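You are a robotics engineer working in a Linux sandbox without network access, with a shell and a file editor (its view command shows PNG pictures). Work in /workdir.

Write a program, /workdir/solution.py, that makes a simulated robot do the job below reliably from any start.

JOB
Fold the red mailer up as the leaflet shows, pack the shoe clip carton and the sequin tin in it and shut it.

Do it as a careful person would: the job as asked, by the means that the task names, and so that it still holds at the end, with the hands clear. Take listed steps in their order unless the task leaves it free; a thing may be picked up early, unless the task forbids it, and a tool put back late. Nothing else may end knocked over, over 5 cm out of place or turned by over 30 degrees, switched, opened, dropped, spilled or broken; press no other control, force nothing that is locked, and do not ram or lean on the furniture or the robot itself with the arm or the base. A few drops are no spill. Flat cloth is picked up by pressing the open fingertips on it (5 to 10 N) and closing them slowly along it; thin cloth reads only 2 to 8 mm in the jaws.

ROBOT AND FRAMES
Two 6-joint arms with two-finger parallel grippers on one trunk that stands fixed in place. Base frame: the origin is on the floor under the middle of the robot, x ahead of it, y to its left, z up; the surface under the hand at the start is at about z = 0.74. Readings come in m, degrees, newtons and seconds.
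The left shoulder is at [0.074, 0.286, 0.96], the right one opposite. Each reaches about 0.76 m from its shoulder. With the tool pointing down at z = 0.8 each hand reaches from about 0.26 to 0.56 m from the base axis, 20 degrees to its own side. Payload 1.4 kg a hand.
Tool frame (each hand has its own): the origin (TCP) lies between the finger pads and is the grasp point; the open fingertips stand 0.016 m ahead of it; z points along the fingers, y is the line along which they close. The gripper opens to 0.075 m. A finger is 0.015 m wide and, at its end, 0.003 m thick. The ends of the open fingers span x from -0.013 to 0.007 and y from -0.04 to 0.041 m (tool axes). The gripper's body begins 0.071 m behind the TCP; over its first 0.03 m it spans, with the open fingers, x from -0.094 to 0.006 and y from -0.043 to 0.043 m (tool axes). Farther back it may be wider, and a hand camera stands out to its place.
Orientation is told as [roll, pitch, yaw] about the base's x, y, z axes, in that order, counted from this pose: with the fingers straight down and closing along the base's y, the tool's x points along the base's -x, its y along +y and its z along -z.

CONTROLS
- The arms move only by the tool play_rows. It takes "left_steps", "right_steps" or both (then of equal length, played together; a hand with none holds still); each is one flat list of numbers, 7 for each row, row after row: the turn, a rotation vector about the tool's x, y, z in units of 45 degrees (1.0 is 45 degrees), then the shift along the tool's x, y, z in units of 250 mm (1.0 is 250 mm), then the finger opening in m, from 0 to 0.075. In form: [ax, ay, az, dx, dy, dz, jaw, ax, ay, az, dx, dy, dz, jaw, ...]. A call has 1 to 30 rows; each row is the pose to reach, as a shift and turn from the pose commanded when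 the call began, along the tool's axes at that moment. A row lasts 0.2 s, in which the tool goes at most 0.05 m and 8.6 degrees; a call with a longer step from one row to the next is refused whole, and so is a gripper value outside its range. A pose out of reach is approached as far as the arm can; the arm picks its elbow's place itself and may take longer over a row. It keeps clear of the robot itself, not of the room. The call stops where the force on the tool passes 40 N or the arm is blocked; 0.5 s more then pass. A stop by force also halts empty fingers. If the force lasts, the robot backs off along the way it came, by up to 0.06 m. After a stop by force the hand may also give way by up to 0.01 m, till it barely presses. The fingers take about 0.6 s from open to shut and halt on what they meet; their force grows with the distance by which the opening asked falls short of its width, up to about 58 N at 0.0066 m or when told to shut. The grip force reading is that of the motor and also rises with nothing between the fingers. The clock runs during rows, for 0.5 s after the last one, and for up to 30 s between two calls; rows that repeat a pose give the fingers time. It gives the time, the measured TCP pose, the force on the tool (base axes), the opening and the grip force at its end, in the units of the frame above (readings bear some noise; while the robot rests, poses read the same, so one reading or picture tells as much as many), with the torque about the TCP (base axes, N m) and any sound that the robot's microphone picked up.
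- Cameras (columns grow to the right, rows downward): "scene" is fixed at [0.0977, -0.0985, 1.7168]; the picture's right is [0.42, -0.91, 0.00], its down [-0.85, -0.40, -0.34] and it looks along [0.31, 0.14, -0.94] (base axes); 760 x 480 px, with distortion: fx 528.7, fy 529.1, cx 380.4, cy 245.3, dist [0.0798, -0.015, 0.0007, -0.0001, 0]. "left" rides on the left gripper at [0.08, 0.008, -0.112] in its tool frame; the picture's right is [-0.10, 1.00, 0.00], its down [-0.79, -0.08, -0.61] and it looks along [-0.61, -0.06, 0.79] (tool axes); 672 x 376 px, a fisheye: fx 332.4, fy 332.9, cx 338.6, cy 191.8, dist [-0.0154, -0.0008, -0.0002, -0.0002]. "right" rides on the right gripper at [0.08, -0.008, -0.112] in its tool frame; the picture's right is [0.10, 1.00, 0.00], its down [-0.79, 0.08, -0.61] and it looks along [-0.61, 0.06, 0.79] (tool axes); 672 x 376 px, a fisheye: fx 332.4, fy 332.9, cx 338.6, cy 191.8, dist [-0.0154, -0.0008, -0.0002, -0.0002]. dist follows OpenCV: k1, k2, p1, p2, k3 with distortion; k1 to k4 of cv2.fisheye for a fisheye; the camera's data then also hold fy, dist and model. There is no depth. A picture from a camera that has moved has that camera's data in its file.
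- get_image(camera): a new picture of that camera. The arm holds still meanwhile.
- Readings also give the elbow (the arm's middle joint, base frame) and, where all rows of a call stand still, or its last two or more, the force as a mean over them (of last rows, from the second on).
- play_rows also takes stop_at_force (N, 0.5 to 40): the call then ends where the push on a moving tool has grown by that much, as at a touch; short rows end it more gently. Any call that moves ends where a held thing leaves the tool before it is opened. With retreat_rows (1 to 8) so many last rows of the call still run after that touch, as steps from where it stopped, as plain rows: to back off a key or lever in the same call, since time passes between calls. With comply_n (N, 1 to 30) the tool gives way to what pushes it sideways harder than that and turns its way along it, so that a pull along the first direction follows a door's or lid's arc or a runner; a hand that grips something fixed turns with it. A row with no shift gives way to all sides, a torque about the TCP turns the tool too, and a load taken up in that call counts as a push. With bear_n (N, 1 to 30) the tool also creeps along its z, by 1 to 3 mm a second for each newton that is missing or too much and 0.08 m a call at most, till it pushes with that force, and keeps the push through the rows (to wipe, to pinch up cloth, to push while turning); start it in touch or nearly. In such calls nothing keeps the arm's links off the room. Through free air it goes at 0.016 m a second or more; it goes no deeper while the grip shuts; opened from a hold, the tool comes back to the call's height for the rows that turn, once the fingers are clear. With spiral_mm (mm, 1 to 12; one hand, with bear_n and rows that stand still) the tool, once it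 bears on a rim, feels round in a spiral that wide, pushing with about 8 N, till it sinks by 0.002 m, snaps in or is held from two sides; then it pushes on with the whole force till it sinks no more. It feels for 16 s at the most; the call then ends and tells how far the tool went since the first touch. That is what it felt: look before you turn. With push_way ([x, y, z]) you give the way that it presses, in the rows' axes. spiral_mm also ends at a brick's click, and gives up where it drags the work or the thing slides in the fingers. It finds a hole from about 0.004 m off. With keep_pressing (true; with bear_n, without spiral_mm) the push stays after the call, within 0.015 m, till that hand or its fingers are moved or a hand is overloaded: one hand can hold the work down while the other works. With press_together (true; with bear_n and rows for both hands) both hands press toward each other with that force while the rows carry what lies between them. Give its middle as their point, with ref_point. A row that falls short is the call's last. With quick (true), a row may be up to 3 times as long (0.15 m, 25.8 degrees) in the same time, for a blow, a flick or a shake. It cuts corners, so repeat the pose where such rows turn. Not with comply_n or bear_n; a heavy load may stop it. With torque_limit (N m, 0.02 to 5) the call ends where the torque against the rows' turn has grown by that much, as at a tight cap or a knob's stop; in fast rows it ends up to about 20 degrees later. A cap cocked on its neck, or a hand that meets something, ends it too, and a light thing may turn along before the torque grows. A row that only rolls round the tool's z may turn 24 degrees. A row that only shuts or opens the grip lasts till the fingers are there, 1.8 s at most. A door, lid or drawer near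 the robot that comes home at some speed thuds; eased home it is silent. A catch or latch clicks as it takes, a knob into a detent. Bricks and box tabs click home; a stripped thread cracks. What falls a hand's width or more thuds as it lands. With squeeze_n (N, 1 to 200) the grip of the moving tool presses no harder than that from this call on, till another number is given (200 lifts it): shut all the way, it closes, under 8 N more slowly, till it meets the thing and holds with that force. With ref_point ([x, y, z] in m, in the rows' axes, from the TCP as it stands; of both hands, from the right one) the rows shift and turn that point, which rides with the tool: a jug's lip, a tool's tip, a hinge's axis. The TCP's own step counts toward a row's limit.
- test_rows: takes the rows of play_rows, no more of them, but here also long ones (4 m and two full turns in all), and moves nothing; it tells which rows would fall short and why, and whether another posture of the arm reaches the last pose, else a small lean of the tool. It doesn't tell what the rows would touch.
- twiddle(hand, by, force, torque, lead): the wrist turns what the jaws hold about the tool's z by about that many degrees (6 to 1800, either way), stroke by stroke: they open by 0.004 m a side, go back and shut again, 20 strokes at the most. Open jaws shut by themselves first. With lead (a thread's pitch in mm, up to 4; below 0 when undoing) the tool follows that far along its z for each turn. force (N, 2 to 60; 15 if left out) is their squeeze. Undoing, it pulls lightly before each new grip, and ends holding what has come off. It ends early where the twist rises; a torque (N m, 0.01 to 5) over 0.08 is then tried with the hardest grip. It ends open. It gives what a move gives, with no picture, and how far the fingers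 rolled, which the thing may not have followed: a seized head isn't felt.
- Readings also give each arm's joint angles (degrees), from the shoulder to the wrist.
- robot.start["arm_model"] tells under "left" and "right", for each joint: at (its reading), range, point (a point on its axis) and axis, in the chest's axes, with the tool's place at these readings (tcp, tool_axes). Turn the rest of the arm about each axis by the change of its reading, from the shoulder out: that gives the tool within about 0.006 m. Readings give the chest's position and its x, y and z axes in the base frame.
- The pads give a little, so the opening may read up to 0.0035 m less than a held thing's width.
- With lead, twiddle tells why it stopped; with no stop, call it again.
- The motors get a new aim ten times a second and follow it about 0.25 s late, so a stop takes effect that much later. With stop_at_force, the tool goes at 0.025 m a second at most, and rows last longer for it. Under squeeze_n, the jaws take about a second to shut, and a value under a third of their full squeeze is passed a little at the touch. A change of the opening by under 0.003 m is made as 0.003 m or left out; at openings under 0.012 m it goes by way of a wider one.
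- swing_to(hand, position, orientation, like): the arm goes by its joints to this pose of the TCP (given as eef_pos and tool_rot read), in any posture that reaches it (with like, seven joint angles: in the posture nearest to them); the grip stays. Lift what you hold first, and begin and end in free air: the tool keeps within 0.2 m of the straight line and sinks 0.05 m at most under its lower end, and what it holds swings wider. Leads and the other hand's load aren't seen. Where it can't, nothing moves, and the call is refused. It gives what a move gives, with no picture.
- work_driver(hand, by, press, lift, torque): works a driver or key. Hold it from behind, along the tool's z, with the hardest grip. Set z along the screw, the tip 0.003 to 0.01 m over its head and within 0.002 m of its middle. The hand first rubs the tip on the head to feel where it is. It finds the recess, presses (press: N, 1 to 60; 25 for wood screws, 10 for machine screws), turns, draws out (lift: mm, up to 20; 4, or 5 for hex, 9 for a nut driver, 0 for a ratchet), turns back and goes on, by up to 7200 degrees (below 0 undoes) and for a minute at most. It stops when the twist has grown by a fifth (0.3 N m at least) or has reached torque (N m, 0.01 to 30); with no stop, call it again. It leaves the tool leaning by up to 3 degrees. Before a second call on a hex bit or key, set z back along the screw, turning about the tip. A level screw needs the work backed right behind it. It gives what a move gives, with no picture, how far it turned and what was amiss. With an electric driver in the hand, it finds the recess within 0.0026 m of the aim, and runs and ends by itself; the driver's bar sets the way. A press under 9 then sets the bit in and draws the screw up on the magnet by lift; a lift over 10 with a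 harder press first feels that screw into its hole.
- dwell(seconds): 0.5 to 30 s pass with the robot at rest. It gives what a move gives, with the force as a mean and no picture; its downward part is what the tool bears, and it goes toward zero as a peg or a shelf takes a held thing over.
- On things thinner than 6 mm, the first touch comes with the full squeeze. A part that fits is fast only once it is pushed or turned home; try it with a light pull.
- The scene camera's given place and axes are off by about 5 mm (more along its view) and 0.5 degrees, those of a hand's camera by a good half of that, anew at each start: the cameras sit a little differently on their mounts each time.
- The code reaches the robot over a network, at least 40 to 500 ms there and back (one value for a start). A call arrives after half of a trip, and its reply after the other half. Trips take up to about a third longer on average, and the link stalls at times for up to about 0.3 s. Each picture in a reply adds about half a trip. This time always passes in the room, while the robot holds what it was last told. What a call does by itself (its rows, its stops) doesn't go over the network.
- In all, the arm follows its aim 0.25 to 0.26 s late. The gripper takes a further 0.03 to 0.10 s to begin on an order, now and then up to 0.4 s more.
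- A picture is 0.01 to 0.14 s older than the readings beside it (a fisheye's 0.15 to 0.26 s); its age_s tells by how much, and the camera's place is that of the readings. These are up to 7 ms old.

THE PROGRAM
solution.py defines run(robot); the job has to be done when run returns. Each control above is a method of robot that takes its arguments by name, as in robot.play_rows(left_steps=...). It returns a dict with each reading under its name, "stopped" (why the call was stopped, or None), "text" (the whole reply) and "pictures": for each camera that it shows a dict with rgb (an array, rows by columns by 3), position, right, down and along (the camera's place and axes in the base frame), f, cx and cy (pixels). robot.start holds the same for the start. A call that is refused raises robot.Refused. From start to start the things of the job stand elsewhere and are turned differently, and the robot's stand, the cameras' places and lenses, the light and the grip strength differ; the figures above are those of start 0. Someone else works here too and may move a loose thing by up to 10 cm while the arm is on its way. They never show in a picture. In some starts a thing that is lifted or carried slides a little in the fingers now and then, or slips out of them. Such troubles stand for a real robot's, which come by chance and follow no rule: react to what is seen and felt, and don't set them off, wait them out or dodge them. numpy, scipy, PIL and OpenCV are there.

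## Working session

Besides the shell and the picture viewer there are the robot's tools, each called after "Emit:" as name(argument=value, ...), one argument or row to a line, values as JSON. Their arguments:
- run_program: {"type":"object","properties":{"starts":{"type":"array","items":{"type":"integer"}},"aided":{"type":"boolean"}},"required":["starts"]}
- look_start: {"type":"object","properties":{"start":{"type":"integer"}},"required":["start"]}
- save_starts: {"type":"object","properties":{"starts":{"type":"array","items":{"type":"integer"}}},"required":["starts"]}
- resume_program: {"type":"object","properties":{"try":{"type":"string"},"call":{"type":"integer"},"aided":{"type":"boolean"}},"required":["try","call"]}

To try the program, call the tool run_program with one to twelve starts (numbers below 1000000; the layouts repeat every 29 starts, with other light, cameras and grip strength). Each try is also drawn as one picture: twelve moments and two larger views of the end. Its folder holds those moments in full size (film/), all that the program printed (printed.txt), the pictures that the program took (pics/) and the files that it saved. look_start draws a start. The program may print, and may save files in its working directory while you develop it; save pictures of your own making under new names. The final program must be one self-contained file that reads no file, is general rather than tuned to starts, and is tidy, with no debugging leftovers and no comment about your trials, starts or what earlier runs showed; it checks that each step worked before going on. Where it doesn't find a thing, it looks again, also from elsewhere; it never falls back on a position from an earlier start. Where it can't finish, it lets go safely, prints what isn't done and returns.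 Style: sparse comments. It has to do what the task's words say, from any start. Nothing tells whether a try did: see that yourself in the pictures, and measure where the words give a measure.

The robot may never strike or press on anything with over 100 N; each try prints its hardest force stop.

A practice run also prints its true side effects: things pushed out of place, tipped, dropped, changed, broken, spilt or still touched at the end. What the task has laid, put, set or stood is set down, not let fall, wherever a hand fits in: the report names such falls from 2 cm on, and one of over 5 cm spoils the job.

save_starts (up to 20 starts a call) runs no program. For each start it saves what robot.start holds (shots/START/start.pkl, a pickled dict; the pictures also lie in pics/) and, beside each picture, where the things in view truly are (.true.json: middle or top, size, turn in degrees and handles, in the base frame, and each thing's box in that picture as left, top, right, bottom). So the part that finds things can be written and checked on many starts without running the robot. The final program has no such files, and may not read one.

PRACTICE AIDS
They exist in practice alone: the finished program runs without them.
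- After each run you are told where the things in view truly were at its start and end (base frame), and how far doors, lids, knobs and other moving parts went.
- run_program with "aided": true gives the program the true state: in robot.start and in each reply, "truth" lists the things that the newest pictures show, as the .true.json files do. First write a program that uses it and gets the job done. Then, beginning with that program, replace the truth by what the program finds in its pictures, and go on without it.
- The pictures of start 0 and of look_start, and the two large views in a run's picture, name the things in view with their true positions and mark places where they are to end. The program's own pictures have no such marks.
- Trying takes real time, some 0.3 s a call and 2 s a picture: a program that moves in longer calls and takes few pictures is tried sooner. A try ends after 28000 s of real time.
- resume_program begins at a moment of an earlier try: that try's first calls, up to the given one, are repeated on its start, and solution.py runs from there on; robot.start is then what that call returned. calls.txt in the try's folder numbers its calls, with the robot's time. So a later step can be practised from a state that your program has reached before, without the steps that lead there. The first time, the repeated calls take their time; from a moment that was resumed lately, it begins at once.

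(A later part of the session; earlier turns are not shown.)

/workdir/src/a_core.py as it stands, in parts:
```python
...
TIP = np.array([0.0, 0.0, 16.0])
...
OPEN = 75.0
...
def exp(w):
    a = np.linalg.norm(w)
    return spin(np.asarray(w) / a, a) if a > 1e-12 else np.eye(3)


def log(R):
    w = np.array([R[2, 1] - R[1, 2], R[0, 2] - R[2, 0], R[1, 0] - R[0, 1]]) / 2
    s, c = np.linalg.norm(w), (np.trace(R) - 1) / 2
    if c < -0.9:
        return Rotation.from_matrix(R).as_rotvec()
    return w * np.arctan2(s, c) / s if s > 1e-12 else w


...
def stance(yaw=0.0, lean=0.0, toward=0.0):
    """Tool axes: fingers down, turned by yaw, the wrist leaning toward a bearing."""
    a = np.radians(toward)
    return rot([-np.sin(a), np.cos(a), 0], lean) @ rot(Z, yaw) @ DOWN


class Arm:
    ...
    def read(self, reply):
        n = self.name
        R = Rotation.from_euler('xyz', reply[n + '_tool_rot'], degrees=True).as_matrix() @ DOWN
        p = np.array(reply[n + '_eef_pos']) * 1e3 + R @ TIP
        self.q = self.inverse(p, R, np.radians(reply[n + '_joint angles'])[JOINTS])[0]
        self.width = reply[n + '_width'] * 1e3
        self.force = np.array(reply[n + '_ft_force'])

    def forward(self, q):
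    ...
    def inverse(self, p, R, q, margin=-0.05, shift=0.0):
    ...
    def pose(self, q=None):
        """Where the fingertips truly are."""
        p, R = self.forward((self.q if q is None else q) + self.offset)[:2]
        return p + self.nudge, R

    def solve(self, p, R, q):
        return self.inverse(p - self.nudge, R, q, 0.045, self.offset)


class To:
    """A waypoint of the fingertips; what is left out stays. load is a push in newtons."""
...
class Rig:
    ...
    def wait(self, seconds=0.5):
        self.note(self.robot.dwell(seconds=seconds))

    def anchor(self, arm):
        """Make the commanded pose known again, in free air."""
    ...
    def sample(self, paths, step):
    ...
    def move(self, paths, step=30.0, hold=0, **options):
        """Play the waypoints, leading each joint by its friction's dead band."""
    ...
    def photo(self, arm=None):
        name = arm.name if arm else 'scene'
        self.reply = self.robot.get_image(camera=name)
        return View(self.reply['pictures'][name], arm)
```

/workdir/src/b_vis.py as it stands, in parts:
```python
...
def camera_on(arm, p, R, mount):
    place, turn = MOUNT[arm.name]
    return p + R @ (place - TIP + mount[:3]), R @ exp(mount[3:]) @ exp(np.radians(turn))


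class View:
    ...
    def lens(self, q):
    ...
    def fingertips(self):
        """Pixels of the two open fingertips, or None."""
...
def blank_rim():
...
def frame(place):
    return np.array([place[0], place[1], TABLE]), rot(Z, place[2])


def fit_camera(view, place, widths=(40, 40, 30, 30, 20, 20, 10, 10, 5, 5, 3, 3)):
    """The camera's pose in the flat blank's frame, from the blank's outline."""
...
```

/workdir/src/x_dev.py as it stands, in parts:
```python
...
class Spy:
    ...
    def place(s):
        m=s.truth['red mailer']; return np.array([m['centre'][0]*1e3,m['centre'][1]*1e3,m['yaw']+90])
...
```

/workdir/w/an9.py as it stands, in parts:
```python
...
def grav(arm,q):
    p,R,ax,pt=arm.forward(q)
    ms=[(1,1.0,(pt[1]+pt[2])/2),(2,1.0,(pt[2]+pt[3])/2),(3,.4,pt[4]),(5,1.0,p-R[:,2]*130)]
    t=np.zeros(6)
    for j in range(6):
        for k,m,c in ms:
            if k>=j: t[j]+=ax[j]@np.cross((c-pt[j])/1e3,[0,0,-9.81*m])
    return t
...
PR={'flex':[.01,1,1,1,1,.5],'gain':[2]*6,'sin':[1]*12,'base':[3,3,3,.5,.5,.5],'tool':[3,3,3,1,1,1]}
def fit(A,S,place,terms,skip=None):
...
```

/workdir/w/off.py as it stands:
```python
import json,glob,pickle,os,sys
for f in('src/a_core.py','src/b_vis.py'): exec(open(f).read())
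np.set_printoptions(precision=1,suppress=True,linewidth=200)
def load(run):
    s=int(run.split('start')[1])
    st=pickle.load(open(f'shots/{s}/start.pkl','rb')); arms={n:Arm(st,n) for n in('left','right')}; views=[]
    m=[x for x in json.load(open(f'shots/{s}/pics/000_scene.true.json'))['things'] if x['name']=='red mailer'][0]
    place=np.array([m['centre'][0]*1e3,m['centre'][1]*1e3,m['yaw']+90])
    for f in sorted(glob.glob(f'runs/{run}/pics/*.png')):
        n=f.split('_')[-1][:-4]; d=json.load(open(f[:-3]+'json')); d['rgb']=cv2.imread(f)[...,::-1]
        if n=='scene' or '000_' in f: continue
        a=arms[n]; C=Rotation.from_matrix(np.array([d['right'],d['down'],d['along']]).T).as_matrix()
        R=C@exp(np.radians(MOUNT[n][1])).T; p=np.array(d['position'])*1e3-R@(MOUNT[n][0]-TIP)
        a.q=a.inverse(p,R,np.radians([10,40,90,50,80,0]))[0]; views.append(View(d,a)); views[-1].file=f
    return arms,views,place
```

```bash
cd /workdir; cat > w/place.py <<'E'
import json,numpy as np
def true_place(things):
    T={t['name']:t for t in things}; m=T['red mailer']; c=np.array(m['centre'][:2])*1e3; y=np.radians(m['yaw']+90)
    U={'front wall':(-51.5,0),'back wall':(51.5,0),'left outer wall':(0,88.2),'left wall top':(0,147.3),'left inner wall':(0,154.1),'left front ear':(-82,85),'left back ear':(82,85)}
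    for k in list(U):
        if 'left' in k: U[k.replace('left','right')]=(U[k][0],-U[k][1])
    a=[(0,0)];b=[c]
    for k,u in U.items():
        if 'red mailer '+k in T and 'ear' not in k: a.append(u); b.append(np.array(T['red mailer '+k]['pivot'][:2])*1e3)
    for k,u in (('left inner wall',(0,183)),('right inner wall',(0,-183))):
        if 'red mailer '+k in T: a.append(u); b.append(np.array(T['red mailer '+k]['centre'][:2])*1e3)
    a=np.array(a,float)@[1,1j]; b=np.array(b)@[1,1j]
    r=((b-b.mean())*np.conj(a-a.mean())).sum(); r/=abs(r); o=b.mean()-r*a.mean()
    return np.array([o.real,o.imag,np.degrees(np.angle(r))]),np.abs(o+r*a-b).max()
if __name__=='__main__':
    for s in (0,9,27): print(true_place(json.load(open(f'shots/{s}/pics/000_scene.true.json'))['things']))
E
python w/place.py
```

```text
(array([333.54545455, -85.36363636,   9.92274817]), np.float64(0.5946330198410589))
(array([381.        ,  36.36363636,   4.99703728]), np.float64(0.5912825346702182))
(array([445.78833523, -19.45363358,  -0.62769727]), np.float64(0.5005850587383648))
```

```bash
cd /workdir; cat > w/e8.py <<'E'
def run(robot):
    robot=Spy(robot); g=Rig(robot); L,R=g.arms; place=robot.place(); o,B=frame(place)
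    P=lambda u,v,z:o+B@np.array([u,v,z],float); O=lambda *a:B@stance(*a)
    for a in g.arms: g.anchor(a)
    park=lambda a:To(np.array([330,a.side*340,940.]),stance(0,10,a.side*90),OPEN)
    g.move({a:[park(a)] for a in g.arms},45)
    r=robot.test_rows(left_steps=[0,0,0,0,-1,0,.07, 0,0,0,0,-1.5,0,.07, 0,0,0,0,-.5,0,.07, 0,0,0,.2,-1.5,0,.07],right_steps=[0,0,0,0,1,0,.07, 0,0,0,0,1.5,0,.07, 0,0,0,0,.5,0,.07, 0,0,0,0,1.5,0,.07])
    print({k:v for k,v in r.items() if k!='truth'})
    rng=np.random.default_rng(2); rim=blank_rim()[0]@B.T+o; shots=[]
    for a in g.arms:
        n=0; pic=robot.start['pictures'][a.name]
        while n<22:
            p=P(rng.uniform(-120,170),a.side*rng.uniform(-60,200),rng.uniform(50,130))
            Rt=stance(-a.side*rng.uniform(-80,150),rng.uniform(0,45),rng.uniform(0,360))
            path=[To(p+30*Z,Rt),To(p,step=10)]
            q=a.q; ok=True
            for pp,RR,_,_ in g.sample({a:path},40)[a]:
                q,miss=a.solve(pp,RR,q); ok&=miss<1
            if not ok or np.hypot(p[0]-60,p[1]-a.side*300)<330 or p[0]<260: continue
            c,C=camera_on(a,p,Rt,np.zeros(6)); uv=View(pic,a).lens((rim-c)@C)
            if ((uv>0)&(uv<[672,300])).all(1).sum()<150: continue
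            g.heard=''; g.move({a:path},40,hold=2)
            if 'reach' in g.heard: print(p,np.degrees(q),g.heard); g.anchor(a)
            g.wait(.5); v=g.photo(a); n+=1
            shots.append((a.name,a.q.copy(),a.sent.copy(),a.lead.copy()))
        g.move({a:[To(a.aim[0]+60*Z),park(a)]},45)
    pickle.dump(shots,open('log.pkl','wb'))
E
cat src/a_core.py src/b_vis.py src/x_dev.py w/e8.py > solution.py
```

```text
(no output)
```

Emit:
run_program(
  starts=[9,3],
  aided=true,
)

```text
start 9: the program ran to its end; ended at 293 s after 140 calls; force stops 0; side effects: none; picture: runs/012_start9/film.png
truly, at the start (base frame, m): red mailer middle [0.381, 0.036, 0.741], turned -85.0 degrees; shoe clip carton middle [0.395, -0.337, 0.748], turned -159.0 degrees; red mailer inside top [0.385, 0.037, 0.743], turned -85.0 degrees; sequin tin middle [0.462, 0.338, 0.748], turned -87.0 degrees; red mailer right front ear middle [0.311, -0.078, 0.741], turned to -0.0 degrees (shut 90.0, open 0.0); red mailer right outer wall middle [0.391, -0.081, 0.741], turned to -0.0 degrees (shut 90.0, open 0.0); red mailer right wall top middle [0.394, -0.114, 0.741], turned to -0.0 degrees (shut 90.0, open 0.0); red mailer front wall middle [0.301, 0.029, 0.741], turned to 0.0 degrees (shut 90.0, open 0.0); red mailer right inner wall middle [0.397, -0.146, 0.741], turned to -0.0 degrees (shut 90.0, open 0.0); red mailer right back ear middle [0.47, -0.064, 0.741], turned to 0.0 degrees (shut 90.0, open 0.0); red mailer left front ear middle [0.293, 0.137, 0.741], turned to -0.0 degrees (shut 90.0, open 0.0); red mailer left outer wall middle [0.371, 0.154, 0.741], turned to -0.0 degrees (shut 90.0, open 0.0); red mailer left wall top middle [0.368, 0.187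, 0.741], turned to -0.0 degrees (shut 90.0, open 0.0); red mailer left inner wall middle [0.365, 0.219, 0.741], turned to -0.0 degrees (shut 90.0, open 0.0); red mailer back wall middle [0.462, 0.043, 0.741], turned to -0.0 degrees (shut 90.0, open 0.0); red mailer left back ear middle [0.451, 0.15, 0.741], turned to 0.0 degrees (shut 90.0, open 0.0)
truly, at the end (base frame, m): red mailer middle [0.381, 0.036, 0.741], turned -85.0 degrees; shoe clip carton middle [0.395, -0.337, 0.748], turned -159.0 degrees; red mailer inside top [0.385, 0.037, 0.743], turned -85.0 degrees; sequin tin middle [0.462, 0.338, 0.748], turned -87.0 degrees; red mailer left inner wall middle [0.365, 0.219, 0.741], turned to -0.0 degrees (shut 90.0, open 0.0); red mailer left wall top middle [0.368, 0.187, 0.741], turned to -0.0 degrees (shut 90.0, open 0.0); red mailer left outer wall middle [0.371, 0.154, 0.741], turned to -0.0 degrees (shut 90.0, open 0.0); red mailer left front ear middle [0.293, 0.137, 0.741], turned to -0.0 degrees (shut 90.0, open 0.0); red mailer right inner wall middle [0.397, -0.146, 0.741], turned to -0.0 degrees (shut 90.0, open 0.0); red mailer left back ear middle [0.451, 0.15, 0.741], turned to 0.0 degrees (shut 90.0, open 0.0); red mailer right wall top middle [0.394, -0.114, 0.741], turned to -0.0 degrees (shut 90.0, open 0.0); red mailer right front ear middle [0.311, -0.078, 0.741], turned to -0.0 degrees (shut 90.0, open 0.0); red mailer right outer wall middle [0.391, -0.081, 0.741], turned to -0.0 degrees (shut 90.0, open 0.0); red mailer left lid wing middle [0.533, 0.148, 0.741], turned to 0.0 degrees (shut 90.0, open 0.0); red mailer front wall middle [0.301, 0.029, 0.741], turned to 0.0 degrees (shut 90.0, open 0.0); red mailer right back ear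 middle [0.47, -0.064, 0.741], turned to 0.0 degrees (shut 90.0, open 0.0)
truly, parts that move: red mailer right front ear turns from 90 (shut) to 0 (open) degrees: -0 at the start, -0 to -0 on the way, -0 at the end; red mailer right outer wall turns from 90 (shut) to 0 (open) degrees: -0 at the start, -0 to -0 on the way, -0 at the end; red mailer right wall top turns from 90 (shut) to 0 (open) degrees: -0 at the start, -0 to -0 on the way, -0 at the end; red mailer front wall turns from 90 (shut) to 0 (open) degrees: 0 at the start, 0 to 0 on the way, 0 at the end; red mailer right inner wall turns from 90 (shut) to 0 (open) degrees: -0 at the start, -0 to -0 on the way, -0 at the end; red mailer right back ear turns from 90 (shut) to 0 (open) degrees: 0 at the start, 0 to 0 on the way, 0 at the end; red mailer left front ear turns from 90 (shut) to 0 (open) degrees: -0 at the start, -0 to -0 on the way, -0 at the end; red mailer left outer wall turns from 90 (shut) to 0 (open) degrees: -0 at the start, -0 to -0 on the way, -0 at the end
{'stopped': None, 'text': 'left hand would fall short: row 2, 4 (row 2: the arm would meet the other arm; short by 0.063 m and 0.0 degrees; another posture of the arm reaches the last pose)\nright hand would fall short: row 2, 4 (row 2: the arm would meet the other arm; short by 0.064 m and 0.0 degrees; no clear posture reaches the last pose from here; it does with the tool turned by [15.0, 0.0, 0.0] degrees about the base axes)', 'left hand would fall short': 'row 2, 4 (row 2: the arm would meet the other arm; short by 0.063 m and 0.0 degrees; another posture of the arm reaches the last pose)', 'right hand would fall short': 'row 2, 4 (row 2: the arm would meet the other arm; short by 0.064 m and 0.0 degrees; no clear posture reaches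 the last pose from here; it does with the tool turned by [15.0, 0.0, 0.0] degrees about the base axes)', 'pictures': {}}

start 3: the program ran to its end; ended at 245 s after 140 calls; force stops 0; side effects: none; picture: runs/012_start3/film.png
truly, at the start (base frame, m): red mailer middle [0.429, 0.121, 0.741], turned -109.0 degrees; shoe clip carton middle [0.463, -0.22, 0.748], turned 52.0 degrees; red mailer inside top [0.432, 0.119, 0.743], turned -109.0 degrees; sequin tin middle [0.465, 0.395, 0.748], turned -94.0 degrees; red mailer left front ear middle [0.389, 0.248, 0.741], turned to -0.0 degrees (shut 90.0, open 0.0); red mailer front wall middle [0.352, 0.147, 0.741], turned to 0.0 degrees (shut 90.0, open 0.0); red mailer left outer wall middle [0.467, 0.232, 0.741], turned to -0.0 degrees (shut 90.0, open 0.0); red mailer left wall top middle [0.478, 0.263, 0.741], turned to -0.0 degrees (shut 90.0, open 0.0); red mailer left inner wall middle [0.489, 0.293, 0.741], turned to -0.0 degrees (shut 90.0, open 0.0); red mailer right front ear middle [0.318, 0.045, 0.741], turned to -0.0 degrees (shut 90.0, open 0.0); red mailer left back ear middle [0.539, 0.196, 0.741], turned to 0.0 degrees (shut 90.0, open 0.0); laundry tub middle [0.67, -0.542, 0.785], turned 0.0 degrees; blue t-shirt middle [0.68, -0.545, 0.776], its own corners (two of the hem, then the upper outer ends) [[0.675, -0.466, 0.745], [0.683, -0.538, 0.745], [0.581, -0.594, 0.745], [0.756, -0.49, 0.745]], the middle of its top edge [0.657, -0.629, 0.749], 20% lying open; red mailer back wall middle [0.505, 0.094, 0.741], turned to -0.0 degrees (shut 90.0, open 0.0); red mailer right outer wall middle [0.39, 0.009, 0.741], turned to -0.0 degrees (shut 90.0, open 0.0); red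 mailer right wall top middle [0.379, -0.022, 0.741], turned to -0.0 degrees (shut 90.0, open 0.0)
truly, at the end (base frame, m): red mailer middle [0.429, 0.121, 0.741], turned -109.0 degrees; shoe clip carton middle [0.463, -0.22, 0.748], turned 52.0 degrees; red mailer inside top [0.432, 0.119, 0.743], turned -109.0 degrees; sequin tin middle [0.465, 0.395, 0.748], turned -94.0 degrees; red mailer left front ear middle [0.389, 0.248, 0.741], turned to -0.0 degrees (shut 90.0, open 0.0); red mailer left inner wall middle [0.489, 0.293, 0.741], turned to -0.0 degrees (shut 90.0, open 0.0); red mailer left wall top middle [0.478, 0.263, 0.741], turned to -0.0 degrees (shut 90.0, open 0.0); red mailer left outer wall middle [0.467, 0.232, 0.741], turned to -0.0 degrees (shut 90.0, open 0.0); red mailer front wall middle [0.352, 0.147, 0.741], turned to 0.0 degrees (shut 90.0, open 0.0); red mailer left back ear middle [0.539, 0.196, 0.741], turned to 0.0 degrees (shut 90.0, open 0.0); red mailer right front ear middle [0.318, 0.045, 0.741], turned to -0.0 degrees (shut 90.0, open 0.0); red mailer right inner wall middle [0.368, -0.052, 0.741], turned to -0.0 degrees (shut 90.0, open 0.0); red mailer back wall middle [0.505, 0.094, 0.741], turned to -0.0 degrees (shut 90.0, open 0.0); red mailer right wall top middle [0.379, -0.022, 0.741], turned to -0.0 degrees (shut 90.0, open 0.0); red mailer right outer wall middle [0.39, 0.009, 0.741], turned to -0.0 degrees (shut 90.0, open 0.0); red mailer left lid wing middle [0.613, 0.161, 0.741], turned to 0.0 degrees (shut 90.0, open 0.0)
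truly, parts that move: red mailer left front ear turns from 90 (shut) to 0 (open) degrees: -0 at the start, -0 to -0 on the way, -0 at the end; red mailer front wall turns from 90 (shut) to 0 (open) degrees: 0 at the start, 0 to 0 on the way, 0 at the end; red mailer left outer wall turns from 90 (shut) to 0 (open) degrees: -0 at the start, -0 to -0 on the way, -0 at the end; red mailer left wall top turns from 90 (shut) to 0 (open) degrees: -0 at the start, -0 to -0 on the way, -0 at the end; red mailer left inner wall turns from 90 (shut) to 0 (open) degrees: -0 at the start, -0 to -0 on the way, -0 at the end; red mailer right front ear turns from 90 (shut) to 0 (open) degrees: -0 at the start, -0 to -0 on the way, -0 at the end; red mailer left back ear turns from 90 (shut) to 0 (open) degrees: 0 at the start, 0 to 0 on the way, 0 at the end; red mailer back wall turns from 90 (shut) to 0 (open) degrees: -0 at the start, -0 to -0 on the way, -0 at the end
{'stopped': None, 'text': 'left hand would fall short: row 2, 4 (row 2: the arm would meet the other arm; short by 0.074 m and 0.0 degrees; another posture of the arm reaches the last pose)\nright hand would fall short: row 2, 4 (row 2: the arm would meet the other arm; short by 0.074 m and 0.0 degrees; no clear posture reaches the last pose from here; it does with the tool turned by [15.0, 0.0, 0.0] degrees about the base axes)', 'left hand would fall short': 'row 2, 4 (row 2: the arm would meet the other arm; short by 0.074 m and 0.0 degrees; another posture of the arm reaches the last pose)', 'right hand would fall short': 'row 2, 4 (row 2: the arm would meet the other arm; short by 0.074 m and 0.0 degrees; no clear posture reaches the last pose from here; it does with the tool turned by [15.0, 0.0, 0.0] degrees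 about the base axes)', 'pictures': {}}
```

```bash
cd /workdir; cat > w/an11.py <<'E'
__name__='x'
exec(open('w/an9.py').read()); exec(open('w/place.py').read())
PR['base']=[10,10,10,.5,.5,.5]; PR['flex']=[.01,1,1,2,2,1]
def data2(run):
    arms,views,place=load(run); s=int(run.split('start')[1]); S=[]
    place=true_place(json.load(open(f'shots/{s}/pics/000_scene.true.json'))['things'])[0]
    for v,l in zip(views,pickle.load(open(f'runs/{run}/log.pkl','rb'))):
        v.q,v.sent,v.lead=l[1:]; v.c,v.C=camera_on(v.arm,*v.arm.pose(v.q),np.zeros(6))
        f=fit_camera(v,place)
        if f is None or f[3]<110: print('drop',f and f[3]); continue
        S.append([v,f,v.fingertips()])
    return arms,S,place
if 1:
  for run in('012_start9','012_start3'):
    A,S,place=data2(run); print(run,len(S),sum(s[2] is not None for s in S))
    for terms in ([],['flex'],['gain'],['sin'],['base'],['tool'],['flex','base'],['base','tool']):
        x,r,n=fit(A,S,place,terms)
        print(terms,'rms',np.sqrt((r**2).mean(0)).round(2).tolist(),'pl',(x[:3]-place).round(2).tolist()); print('   ',x[3:3+n]); print('   ',x[3+n:])
E
time python w/an11.py
```

```text
012_start9 44 41
[] rms [2.21, 1.71, 1.71, 0.28, 0.3, 0.29] pl [-0.19, 15.99, 3.33]
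    [-3.5  0.7 -0.8  4.6  0.1 -1.2  1.5 -0.8 -0.8  0.  -0.1 -0. ]
    [ 2.9 -0.9  1.8 -5.6  0.2  1.5  3.4  2.4 -5.1 -0.2 -0.3 -0.6]
['flex'] rms [1.97, 1.74, 1.59, 0.32, 0.27, 0.29] pl [-0.47, 14.95, 3.21]
    [-3.4  0.9 -1.2  4.7  0.2 -1.2  1.5 -0.7 -0.7  0.  -0.1 -0.   0.  -0.1  0.2  0.4 -0.1 -0.1]
    [ 2.8 -2.3  0.8 -5.9  0.1  1.5  2.9  2.5 -5.3 -0.2 -0.2 -0.6  0.   0.5  1.1  0.2  0.2 -0. ]
['gain'] rms [1.51, 1.4, 1.73, 0.35, 0.3, 0.36] pl [-0.36, 9.56, 2.5]
    [-2.5  1.6 -2.3  5.2  0.1 -1.2  1.6 -0.7 -0.9  0.  -0.1 -0.  -1.2 -0.3 -0.  -0.6  0.3 -0.1]
    [ 2.  -2.3  3.9 -6.7  0.2  1.7  3.2  2.5 -5.  -0.1 -0.3 -0.6  0.8 -1.2 -2.  -1.1 -0.2 -0.1]
['sin'] rms [1.42, 1.39, 1.55, 0.35, 0.29, 0.35] pl [-0.22, 9.66, 2.56]
    [-2.5  1.7 -1.4  4.4 -0.3 -1.2  1.6 -0.8 -0.9  0.  -0.1 -0.  -1.2 -0.3 -0.9  0.4  0.5 -0.2  0.4  0.1 -0.1  0.8 -0.3  0. ]
    [ 2.1 -4.4  6.  -7.  -0.5  1.8  3.1  2.5 -5.  -0.1 -0.3 -0.5  0.8  0.6 -2.2 -0.3  0.7 -0.1 -0.3  2.3  1.4  0.9  0.3 -0.3]
['base'] rms [1.32, 1.29, 0.83, 0.17, 0.2, 0.2] pl [0.04, 0.07, 0.37]
    [-0.4  1.4 -0.5  4.9 -0.  -1.1  1.7 -1.1 -0.9 -0.1 -0.1 -0.1 16.8  0.1 -3.9 -0.6 -1.2  0. ]
    [  0.4   1.7  -0.5  -5.2  -0.8   2.1   3.2   2.6  -5.2  -0.1  -0.2  -0.5 -20.3  -7.3   1.8  -0.4  -1.5   0. ]
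['tool'] rms [2.22, 1.65, 1.66, 0.29, 0.31, 0.29] pl [-0.15, 15.52, 3.31]
    [-3.5  0.7 -0.9  4.7  0.1 -1.1  1.3 -0.6 -1.   0.1  0.  -0.  -0.2  0.   0.6 -0.1 -0.1  0.1]
    [ 2.8 -0.7  1.9 -5.9  0.2  1.3  2.8  3.1 -5.4  0.  -0.1 -0.4 -0.5  0.6 -2.1 -0.2 -0.3  0. ]
['flex', 'base'] rms [1.09, 1.13, 0.64, 0.14, 0.17, 0.19] pl [0.02, 0.07, 0.37]
    [-0.5 -0.2  0.3  5.3 -0.1 -1.2  1.4 -1.1 -1.2 -0.1 -0.  -0.1  0.   0.6 -0.3  0.6  0.2 -0.1 17.7 -1.2 -7.4 -0.7 -1.3  0. ]
    [  0.3   0.6  -0.7  -5.   -0.8   2.    2.9   2.7  -5.4  -0.1  -0.1  -0.5   0.    0.3   0.3   0.3   0.2   0.1 -19.5  -6.1  -1.2  -0.2  -1.6   0. ]
['base', 'tool'] rms [1.3, 1.18, 0.83, 0.17, 0.2, 0.2] pl [0.03, 0.07, 0.37]
    [-0.4  1.4 -0.2  4.7 -0.  -1.   1.3 -0.7 -1.   0.   0.  -0.  17.1 -0.2 -4.3 -0.7 -1.2  0.  -0.2  0.  -1.2 -0.1 -0.2  0.1]
    [  0.4   1.7  -0.4  -5.2  -0.7   1.9   2.8   3.1  -5.5   0.   -0.1  -0.4 -19.9  -6.9   0.6  -0.3  -1.5   0.   -0.2   0.   -1.2  -0.2  -0.2   0.1]
drop 83
drop 103
drop 81
drop 92
012_start3 40 40
[] rms [1.24, 1.5, 0.99, 0.16, 0.17, 0.21] pl [-1.58, 1.46, 0.4]
    [-0.1  0.3 -0.5  1.   0.9  0.8  4.5  0.2  1.5 -0.4  0.1  0.2]
    [ 1.1 -0.4  0.3 -0.4  2.  -1.4  4.5 -0.2  0.9 -0.1 -0.2 -0.2]
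['flex'] rms [1.05, 1.44, 0.66, 0.15, 0.17, 0.2] pl [-2.44, 1.0, 0.36]
    [ 0.  -0.4 -0.2  0.9  0.8  0.8  4.3  0.1  1.3 -0.4  0.2  0.2  0.   0.2  0.   0.4  0.2  0.1]
    [ 1.1 -1.9  0.8 -0.8  2.  -1.3  4.3 -0.1  0.7 -0.1 -0.1 -0.2  0.   0.6 -0.   0.2  0.1  0.1]
['gain'] rms [0.95, 1.26, 0.66, 0.19, 0.16, 0.19] pl [-0.96, 0.49, 0.28]
    [ 0.   0.5 -0.8  1.2  0.9  0.8  4.6  0.2  1.6 -0.4  0.1  0.2 -0.8  0.3  0.  -0.5 -0.2 -0. ]
    [ 1.1 -0.6  0.4 -0.4  2.1 -1.4  4.6 -0.1  1.1 -0.1 -0.2 -0.2 -0.4  0.8  0.1 -0.4 -0.5  0.1]
['sin'] rms [0.9, 1.26, 0.63, 0.19, 0.15, 0.19] pl [-0.93, 0.43, 0.27]
    [ 0.2  0.5 -0.4  0.6  1.   0.8  4.6  0.2  1.5 -0.4  0.1  0.2 -0.8  0.2 -0.5  0.3 -0.1 -0.   0.1 -0.2 -0.1  0.7  0.2 -0.2]
    [ 0.3 -0.6  0.6 -0.6  2.  -1.4  4.6 -0.1  1.1 -0.1 -0.2 -0.2  0.1  0.6 -0.2 -0.1  0.   0.1  0.8 -0.5 -0.1  0.5  0.5  0.1]
['base'] rms [1.22, 1.43, 0.86, 0.16, 0.17, 0.21] pl [-0.02, -0.01, 0.05]
    [ 0.2  0.8 -0.2  0.9  0.7  0.8  4.5  0.3  1.4 -0.4  0.1  0.2  3.5  0.3  0.2  0.  -0.6 -0. ]
    [ 0.7  0.3  0.5 -1.2  2.1 -1.4  4.5 -0.1  0.9 -0.1 -0.2 -0.2 -1.5  0.3  4.7  0.2 -0.1  0. ]
['tool'] rms [0.91, 1.43, 0.93, 0.16, 0.18, 0.21] pl [-1.79, 0.85, 0.35]
    [ 0.   0.3 -0.3  0.9  0.9  0.9  4.4  0.7  1.4 -0.3  0.2  0.3 -0.6  0.4 -0.7 -0.2 -0.1 -0.1]
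    [ 1.  -0.2  0.5 -0.9  2.1 -1.3  3.7  0.3  0.9  0.   0.1 -0.1  0.5 -0.4 -3.4 -0.2 -0.3 -0. ]
['flex', 'base'] rms [0.99, 1.35, 0.61, 0.13, 0.16, 0.2] pl [-0.05, -0.02, 0.05]
    [ 0.2 -0.7  0.3  1.3  0.6  0.8  4.3  0.3  1.1 -0.4  0.3  0.2  0.   0.5 -0.3  0.5  0.2  0.1  4.9 -0.  -3.9  0.  -0.7 -0. ]
    [ 0.7 -2.   0.9 -0.7  2.1 -1.4  4.3 -0.1  0.7 -0.1 -0.  -0.2  0.   0.6  0.1  0.2  0.2  0.1  0.2  2.1 -0.8  0.2 -0.1  0. ]
['base', 'tool'] rms [0.86, 1.32, 0.89, 0.16, 0.18, 0.21] pl [-0.03, -0.02, 0.05]
    [ 0.3  0.8 -0.2  0.8  0.7  0.8  4.4  0.8  1.4 -0.3  0.2  0.3  3.6  0.4 -1.   0.  -0.7 -0.  -0.5  0.3 -1.2 -0.1 -0.1 -0.1]
    [ 0.7  0.4  0.6 -1.2  2.1 -1.4  3.7  0.3  0.9  0.   0.1 -0.1 -0.5  1.3  1.6  0.4 -0.3  0.   0.5 -0.4 -3.5 -0.1 -0.3 -0. ]
real	0m40.358s
user	0m39.493s
sys	0m0.376s
```

```bash
cd /workdir; cat > w/an12.py <<'E'
__name__='x'
exec(open('w/an11.py').read().split('if 1:')[0])
def model(arm,v,x,terms):
    q=v.q+np.radians(x[:6]); i=12
    if 'flex' in terms: q=q+np.radians(x[i:i+6])*grav(arm,v.q)/[1,5,3,1,.5,.2]; i+=6
    if 'play' in terms: q=q+np.radians(x[i:i+6])*v.lead; i+=6
    if 'gplay' in terms: q=q+np.radians(x[i:i+6])*np.tanh(grav(arm,v.q)/.1); i+=6
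    if 'gain' in terms: q=q+np.radians(x[i:i+6])*(v.q-np.radians([20,40,90,50,80,0])); i+=6
    p,R=arm.forward(q)[:2]
    if 'shift' in terms: p=p+x[i:i+3]; i+=3
    if 'tilt' in terms:
        E=exp(np.radians(x[i:i+3])); p=arm.points[0]+E@(p-arm.points[0]); R=E@R; i+=3
    return p,R
PR={'flex':[.01,1,1,2,2,1],'play':[.5]*6,'gplay':[.01,.01,.01,.5,.5,.5],'gain':[2]*6,'shift':[20]*3,'tilt':[1,1,.01]}
for run in('012_start9','012_start3'):
    A,S,place=data2(run); print(run,len(S))
    for terms in (['shift'],['shift','tilt'],['shift','flex'],['shift','play'],['shift','gplay'],['shift','gain'],['shift','flex','play'],['shift','flex','play','tilt']):
        x,r,n=fit(A,S,place,terms)
        print(terms,'rms',np.sqrt((r**2).mean(0)).round(2).tolist(),'pl',(x[:3]-place).round(2).tolist())
        for i,a in enumerate(A.values()):
            class V: q=a.zero; lead=np.zeros(6)
            y=x[3+n*i:3+n*i+n]; p,R=model(a,V,y,terms); p0,R0=a.forward(a.zero)[:2]
            print('   ',y[:6],y[12:].round(2).tolist(),'at start',p-R@TIP-p0+R0@TIP)
E
time python w/an12.py
```

```text
012_start9 44
['shift'] rms [1.43, 1.36, 1.68, 0.32, 0.27, 0.28] pl [0.01, 0.01, 0.12]
    [-0.1 -0.2 -0.   4.7  0.1 -1. ] [18.36, 1.32, -3.29] at start [ 1.6 12.5  1.2]
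    [ 0.1  0.  -0.4 -4.6  0.2  1.9] [-21.62, -4.17, -2.44] at start [-4.7  9.4 -3.7]
['shift', 'tilt'] rms [1.29, 1.28, 0.82, 0.17, 0.2, 0.2] pl [0.01, 0.01, 0.11]
    [-0.2  1.6 -0.5  4.9 -0.  -1.1] [17.81, 1.48, -4.5, -0.71, -1.29, 0.0] at start [ 1.3 12.5  1.8]
    [ 0.1  1.9 -0.6 -5.2 -0.8  2.1] [-21.84, -5.9, 2.68, -0.3, -1.59, 0.0] at start [-4.8 12.1 -2.9]
['shift', 'flex'] rms [1.13, 1.29, 1.56, 0.32, 0.25, 0.28] pl [0.0, 0.01, 0.11]
    [-0.2 -2.4  0.9  5.5  0.1 -1.1] [0.0, 0.73, -0.56, 0.6, -0.01, -0.03, 19.44, -0.02, -8.75] at start [-0.7 13.6  1.9]
    [ 0.1 -1.  -0.8 -4.4  0.2  1.9] [0.0, 0.3, 0.39, 0.41, 0.04, -0.09, -21.08, -3.43, -4.8] at start [-4.9  9.3 -3.2]
['shift', 'play'] rms [1.06, 0.98, 1.44, 0.33, 0.24, 0.25] pl [0.01, 0.0, 0.13]
    [-0.1  0.2 -0.4  5.   0.1 -1.1] [-0.18, -0.21, -0.0, -0.03, 0.0, -0.05, 17.37, 2.01, -4.11] at start [ 1.4 12.7  0.6]
    [-0.1  0.  -0.5 -4.4  0.2  1.7] [-0.17, -0.14, -0.0, 0.03, -0.15, -0.02, -22.55, -3.23, -3.58] at start [-5.3  9.2 -4.3]
['shift', 'gplay'] rms [1.3, 1.36, 1.67, 0.31, 0.26, 0.28] pl [0.01, 0.01, 0.11]
    [-0.2 -0.1 -0.1  4.8  0.1 -1. ] [0.0, -0.0, -0.0, 0.09, -0.07, 0.04, 18.07, 1.22, -3.03] at start [ 1.8 12.2  1.4]
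    [ 0.1  0.  -0.3 -4.7  0.2  1.9] [0.0, 0.0, -0.0, 0.2, 0.06, -0.03, -21.76, -4.12, -1.86] at start [-3.7 10.  -3.6]
['shift', 'gain'] rms [0.99, 1.26, 1.52, 0.32, 0.24, 0.27] pl [0.01, 0.01, 0.11]
    [-0.1 -0.6 -0.5  5.7  0.1 -1.2] [-0.58, 0.38, -0.3, -0.87, 0.14, -0.11, 17.6, 0.76, -7.92] at start [ 0.7 12.9  1.3]
    [ 0.2  0.  -0.3 -4.8  0.2  2. ] [-0.26, -0.57, -0.72, -0.8, 0.03, 0.03, -21.48, -4.66, -1.45] at start [-3.4 10.2 -4.5]
['shift', 'flex', 'play'] rms [0.78, 0.95, 1.42, 0.32, 0.22, 0.24] pl [0.01, 0.01, 0.12]
    [-0.2 -0.9  0.   5.3  0.1 -1.1] [0.0, 0.36, -0.27, 0.52, -0.05, 0.05, -0.17, -0.2, 0.0, -0.04, -0.0, -0.09, 17.84, 1.06, -6.21] at start [ 0.6 13.   1.2]
    [-0.1  0.3 -0.9 -4.5  0.2  1.7] [0.0, -0.07, 0.26, 0.42, -0.02, -0.08, -0.18, -0.12, -0.01, 0.03, -0.15, -0.02, -23.03, -3.62, -2.18] at start [-4.6  9.7 -3.9]
['shift', 'flex', 'play', 'tilt'] rms [0.7, 0.9, 0.42, 0.15, 0.15, 0.13] pl [0.01, 0.01, 0.12]
    [-0.2  1.1 -0.4  5.2 -0.1 -1.2] [0.0, 0.26, -0.12, 0.6, 0.14, -0.01, -0.13, -0.23, -0.0, -0.04, -0.06, -0.08, 17.71, 1.13, -6.11, -0.59, -1.4, 0.0] at start [ 0.7 12.4  1.4]
    [-0.1  1.7 -1.  -5.1 -0.8  1.9] [0.0, 0.09, 0.3, 0.31, 0.16, 0.1, -0.15, -0.06, -0.01, 0.04, -0.13, -0.06, -22.7, -4.75, 1.63, -0.2, -1.64, -0.0] at start [-4.9 11.9 -2.8]
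drop 83
drop 103
drop 81
drop 92
012_start3 40
['shift'] rms [1.24, 1.5, 0.89, 0.16, 0.17, 0.21] pl [-0.0, -0.0, 0.01]
    [ 0.3  0.2 -0.1  0.8  0.9  0.7] [3.59, 0.57, 0.7] at start [1.  1.6 1. ]
    [ 0.7  0.1  0.6 -1.3  2.  -1.4] [-1.8, 0.57, 5.08] at start [ 0.3 -3.3  2.3]
['shift', 'tilt'] rms [1.22, 1.43, 0.86, 0.16, 0.17, 0.21] pl [-0.0, -0.0, 0.01]
    [ 0.3  0.9 -0.3  0.9  0.7  0.8] [3.66, 0.58, 0.08, -0.01, -0.73, -0.0] at start [0.7 1.  1.2]
    [ 0.7  0.4  0.5 -1.2  2.1 -1.4] [-1.79, 0.59, 4.89, 0.22, -0.16, 0.0] at start [ 0.2 -3.6  1. ]
['shift', 'flex'] rms [1.01, 1.38, 0.63, 0.15, 0.18, 0.2] pl [-0.01, -0.01, 0.01]
    [ 0.3 -1.9  0.8  1.5  0.8  0.7] [0.0, 0.63, -0.57, 0.55, 0.2, 0.08, 5.34, 0.04, -4.91] at start [-1.4  1.9  1. ]
    [ 0.7 -2.3  1.1 -0.7  2.  -1.4] [0.0, 0.66, -0.02, 0.21, 0.17, 0.1, -0.02, 2.39, -0.96] at start [-1.5  0.1  2.8]
['shift', 'play'] rms [0.93, 1.04, 0.72, 0.16, 0.13, 0.17] pl [-0.0, -0.0, 0.02]
    [ 0.2  0.1 -0.3  1.   0.8  0.7] [-0.16, -0.12, -0.0, -0.01, -0.06, -0.01, 3.2, 0.31, -0.63] at start [0.3 1.6 0.5]
    [ 0.5  0.2  0.3 -0.9  2.  -1.5] [-0.19, -0.1, 0.0, 0.01, -0.2, 0.02, -2.88, 1.3, 3.89] at start [-1.3 -3.4  2. ]
['shift', 'gplay'] rms [1.08, 1.5, 0.86, 0.16, 0.17, 0.19] pl [-0.0, -0.0, 0.01]
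    [ 0.3  0.2 -0.1  0.8  0.9  0.7] [0.0, 0.0, -0.0, 0.12, 0.12, 0.13, 3.45, 0.48, 0.91] at start [1.6 1.7 1. ]
    [ 0.7  0.1  0.6 -1.4  2.  -1.3] [0.0, 0.0, 0.0, 0.12, 0.05, 0.15, -1.67, 0.47, 5.57] at start [ 1.2 -3.4  2.3]
['shift', 'gain'] rms [0.86, 1.24, 0.6, 0.18, 0.16, 0.19] pl [-0.01, -0.01, 0.01]
    [ 0.3 -0.5 -0.9  2.3  0.9  0.8] [-0.64, 0.85, 0.09, -0.68, -0.2, -0.01, 3.57, 0.6, -6.7] at start [-1.8  1.7  1.8]
    [ 0.8 -1.   0.3  0.1  2.1 -1.4] [-0.39, 1.07, 0.18, -0.42, -0.54, 0.06, -0.8, 1.91, -3.33] at start [-0.8  1.5  3.7]
['shift', 'flex', 'play'] rms [0.78, 0.99, 0.59, 0.15, 0.14, 0.14] pl [-0.0, -0.01, 0.02]
    [ 0.3 -0.7  0.3  1.3  0.8  0.7] [0.0, 0.3, -0.47, 0.48, 0.2, 0.05, -0.16, -0.07, 0.0, -0.01, -0.02, -0.02, 3.53, 0.28, -2.71] at start [-0.3  1.8  1. ]
    [ 0.5 -1.1  0.3 -0.7  2.  -1.4] [0.0, 0.35, 0.17, 0.15, -0.01, 0.18, -0.18, -0.08, 0.0, 0.0, -0.2, 0.01, -1.66, 2.14, 0.83] at start [-1.9 -1.6  2.4]
['shift', 'flex', 'play', 'tilt'] rms [0.77, 0.96, 0.56, 0.12, 0.13, 0.14] pl [-0.0, -0.01, 0.02]
    [ 0.2  0.6 -0.1  1.2  0.6  0.7] [0.0, 0.18, -0.24, 0.45, 0.22, 0.03, -0.15, -0.08, -0.0, -0.01, -0.12, -0.03, 3.61, 0.25, -2.21, -0.12, -0.97, -0.0] at start [0.  1.2 1.1]
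    [ 0.5 -1.   0.2 -0.7  2.  -1.4] [0.0, 0.34, 0.19, 0.15, -0.0, 0.18, -0.18, -0.08, 0.0, 0.0, -0.2, 0.02, -1.66, 2.13, 0.84, 0.09, -0.08, 0.0] at start [-1.9 -1.7  1.9]
real	1m4.382s
user	1m3.818s
sys	0m0.321s
```

```bash
cd /workdir; cat > w/e9.py <<'E'
def run(robot):
    g=Rig(robot); L,R=g.arms
    for a in g.arms: g.anchor(a)
    park=lambda a:To(np.array([400,a.side*260,860.]),stance(-a.side*30,15,a.side*110),OPEN)
    g.move({a:[park(a)] for a in g.arms},45)
    for a in g.arms: g.anchor(a)
    rng=np.random.default_rng(int(abs(L.zero[0])*1e5)); out=[]
    def row(a,p,Rt,jaw):
        p0,R0=a.forward(a.sent)[:2]
        return np.r_[np.degrees(log(R0.T@Rt))/45,R0.T@(p-p0-(Rt-R0)@TIP)/250,jaw/1e3].tolist()
    def ok(a,ps,Rt):
        q=a.q
        for p in ps:
            q,m=a.inverse(p,Rt,q,.05)
            if m>1: return False
        return True
    def st(a,mx=55): return stance(-a.side*rng.uniform(-80,140),rng.uniform(0,mx)*(rng.random()>.15),a.side*rng.uniform(0,230))
    n=0
    while n<700:
        a,b=(L,R) if n%2 else (R,L)
        Ra,Rb=st(a),st(b); pa=np.array([rng.uniform(330,520),rng.uniform(-60,60),rng.uniform(745,820)])
        pb=pa+[rng.uniform(-110,110),0,rng.uniform(-50,70)]; pb0=pb+b.side*330*Y; pb1=pb-b.side*60*Y
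        if not(ok(a,[pa],Ra) and ok(b,[pb0,pb+b.side*150*Y,pb1],Rb)): continue
        j=[rng.choice([0,75]) for _ in(0,1)]; n+=1
        try: r=robot.test_rows(**{a.name+'_steps':row(a,pa,Ra,j[0])*2,b.name+'_steps':row(b,pb0,Rb,j[1])+row(b,pb1,Rb,j[1])})
        except robot.Refused as e: continue
        out.append(('pair',a.name,pa,Ra,pb0,pb1,Rb,j,r['text']))
    n=0
    while n<300:
        a=(L,R)[n%2]; Ra=stance(-a.side*rng.uniform(-80,140),rng.uniform(0,65),rng.uniform(90,270))
        p0=np.array([430,a.side*rng.uniform(-30,330),rng.uniform(742,820)]); p1=p0-280*X
        if not ok(a,[p0,p0-100*X],Ra): continue
        n+=1; b=R if a is L else L
        try: r=robot.test_rows(**{a.name+'_steps':row(a,p0,Ra,75)+row(a,p1,Ra,75),b.name+'_steps':row(b,np.array([400,b.side*480,900]),stance(0),75)*2})
        except robot.Refused as e: continue
        out.append(('body',a.name,p0,p1,Ra,r['text']))
    pickle.dump(out,open('log.pkl','wb')); print(len(out))
E
cat src/a_core.py src/b_vis.py src/x_dev.py w/e9.py > solution.py
```

```text
(no output)
```

Emit:
run_program(
  starts=[27],
)

```text
start 27: the program ran to its end; ended at 130 s after 1005 calls; force stops 0; side effects: none; picture: runs/013_start27/film.png
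truly, at the start (base frame, m): red mailer middle [0.446, -0.019, 0.741], turned -91.0 degrees; shoe clip carton middle [0.442, -0.406, 0.748], turned -102.0 degrees; red mailer inside top [0.45, -0.02, 0.743], turned -91.0 degrees; sequin tin middle [0.474, 0.296, 0.748], turned -107.0 degrees; red mailer right front ear middle [0.365, -0.126, 0.741], turned to -0.0 degrees (shut 90.0, open 0.0); red mailer right wall top middle [0.444, -0.17, 0.741], turned to -0.0 degrees (shut 90.0, open 0.0); red mailer right inner wall middle [0.444, -0.202, 0.741], turned to -0.0 degrees (shut 90.0, open 0.0); red mailer right outer wall middle [0.445, -0.137, 0.741], turned to -0.0 degrees (shut 90.0, open 0.0); red mailer front wall middle [0.365, -0.018, 0.741], turned to 0.0 degrees (shut 90.0, open 0.0); red mailer right back ear middle [0.524, -0.128, 0.741], turned to 0.0 degrees (shut 90.0, open 0.0); red mailer back wall middle [0.527, -0.02, 0.741], turned to -0.0 degrees (shut 90.0, open 0.0); red mailer right lid wing middle [0.605, -0.12, 0.741], turned to 0.0 degrees (shut 90.0, open 0.0); red mailer left front ear middle [0.368, 0.089, 0.741], turned to -0.0 degrees (shut 90.0, open 0.0); red mailer left outer wall middle [0.447, 0.099, 0.741], turned to -0.0 degrees (shut 90.0, open 0.0); red mailer lid middle [0.606, -0.021, 0.741], turned to -0.0 degrees (shut 90.0, open 0.0); red mailer left back ear middle [0.527, 0.087, 0.741], turned to 0.0 degrees (shut 90.0, open 0.0)
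truly, at the end (base frame, m): red mailer middle [0.446, -0.019, 0.741], turned -91.0 degrees; shoe clip carton middle [0.442, -0.406, 0.748], turned -102.0 degrees; red mailer inside top [0.45, -0.02, 0.743], turned -91.0 degrees; sequin tin middle [0.474, 0.296, 0.748], turned -107.0 degrees; red mailer right inner wall middle [0.444, -0.202, 0.741], turned to -0.0 degrees (shut 90.0, open 0.0); red mailer right wall top middle [0.444, -0.17, 0.741], turned to -0.0 degrees (shut 90.0, open 0.0); red mailer left inner wall middle [0.448, 0.163, 0.741], turned to -0.0 degrees (shut 90.0, open 0.0); red mailer right outer wall middle [0.445, -0.137, 0.741], turned to -0.0 degrees (shut 90.0, open 0.0); red mailer right front ear middle [0.365, -0.126, 0.741], turned to -0.0 degrees (shut 90.0, open 0.0); red mailer left wall top middle [0.448, 0.131, 0.741], turned to -0.0 degrees (shut 90.0, open 0.0); red mailer left outer wall middle [0.447, 0.099, 0.741], turned to -0.0 degrees (shut 90.0, open 0.0); red mailer left front ear middle [0.368, 0.089, 0.741], turned to -0.0 degrees (shut 90.0, open 0.0); red mailer right back ear middle [0.524, -0.128, 0.741], turned to 0.0 degrees (shut 90.0, open 0.0); red mailer left back ear middle [0.527, 0.087, 0.741], turned to 0.0 degrees (shut 90.0, open 0.0); red mailer front wall middle [0.365, -0.018, 0.741], turned to 0.0 degrees (shut 90.0, open 0.0); red mailer right lid wing middle [0.605, -0.12, 0.741], turned to 0.0 degrees (shut 90.0, open 0.0)
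truly, parts that move: red mailer right front ear turns from 90 (shut) to 0 (open) degrees: -0 at the start, -0 to -0 on the way, -0 at the end; red mailer right wall top turns from 90 (shut) to 0 (open) degrees: -0 at the start, -0 to -0 on the way, -0 at the end; red mailer right inner wall turns from 90 (shut) to 0 (open) degrees: -0 at the start, -0 to -0 on the way, -0 at the end; red mailer right outer wall turns from 90 (shut) to 0 (open) degrees: -0 at the start, -0 to -0 on the way, -0 at the end; red mailer front wall turns from 90 (shut) to 0 (open) degrees: 0 at the start, 0 to 0 on the way, 0 at the end; red mailer right back ear turns from 90 (shut) to 0 (open) degrees: 0 at the start, 0 to 0 on the way, 0 at the end; red mailer back wall turns from 90 (shut) to 0 (open) degrees: -0 at the start, -0 to -0 on the way, -0 at the end; red mailer right lid wing turns from 90 (shut) to 0 (open) degrees: 0 at the start, 0 to 0 on the way, 0 at the end
1000
```

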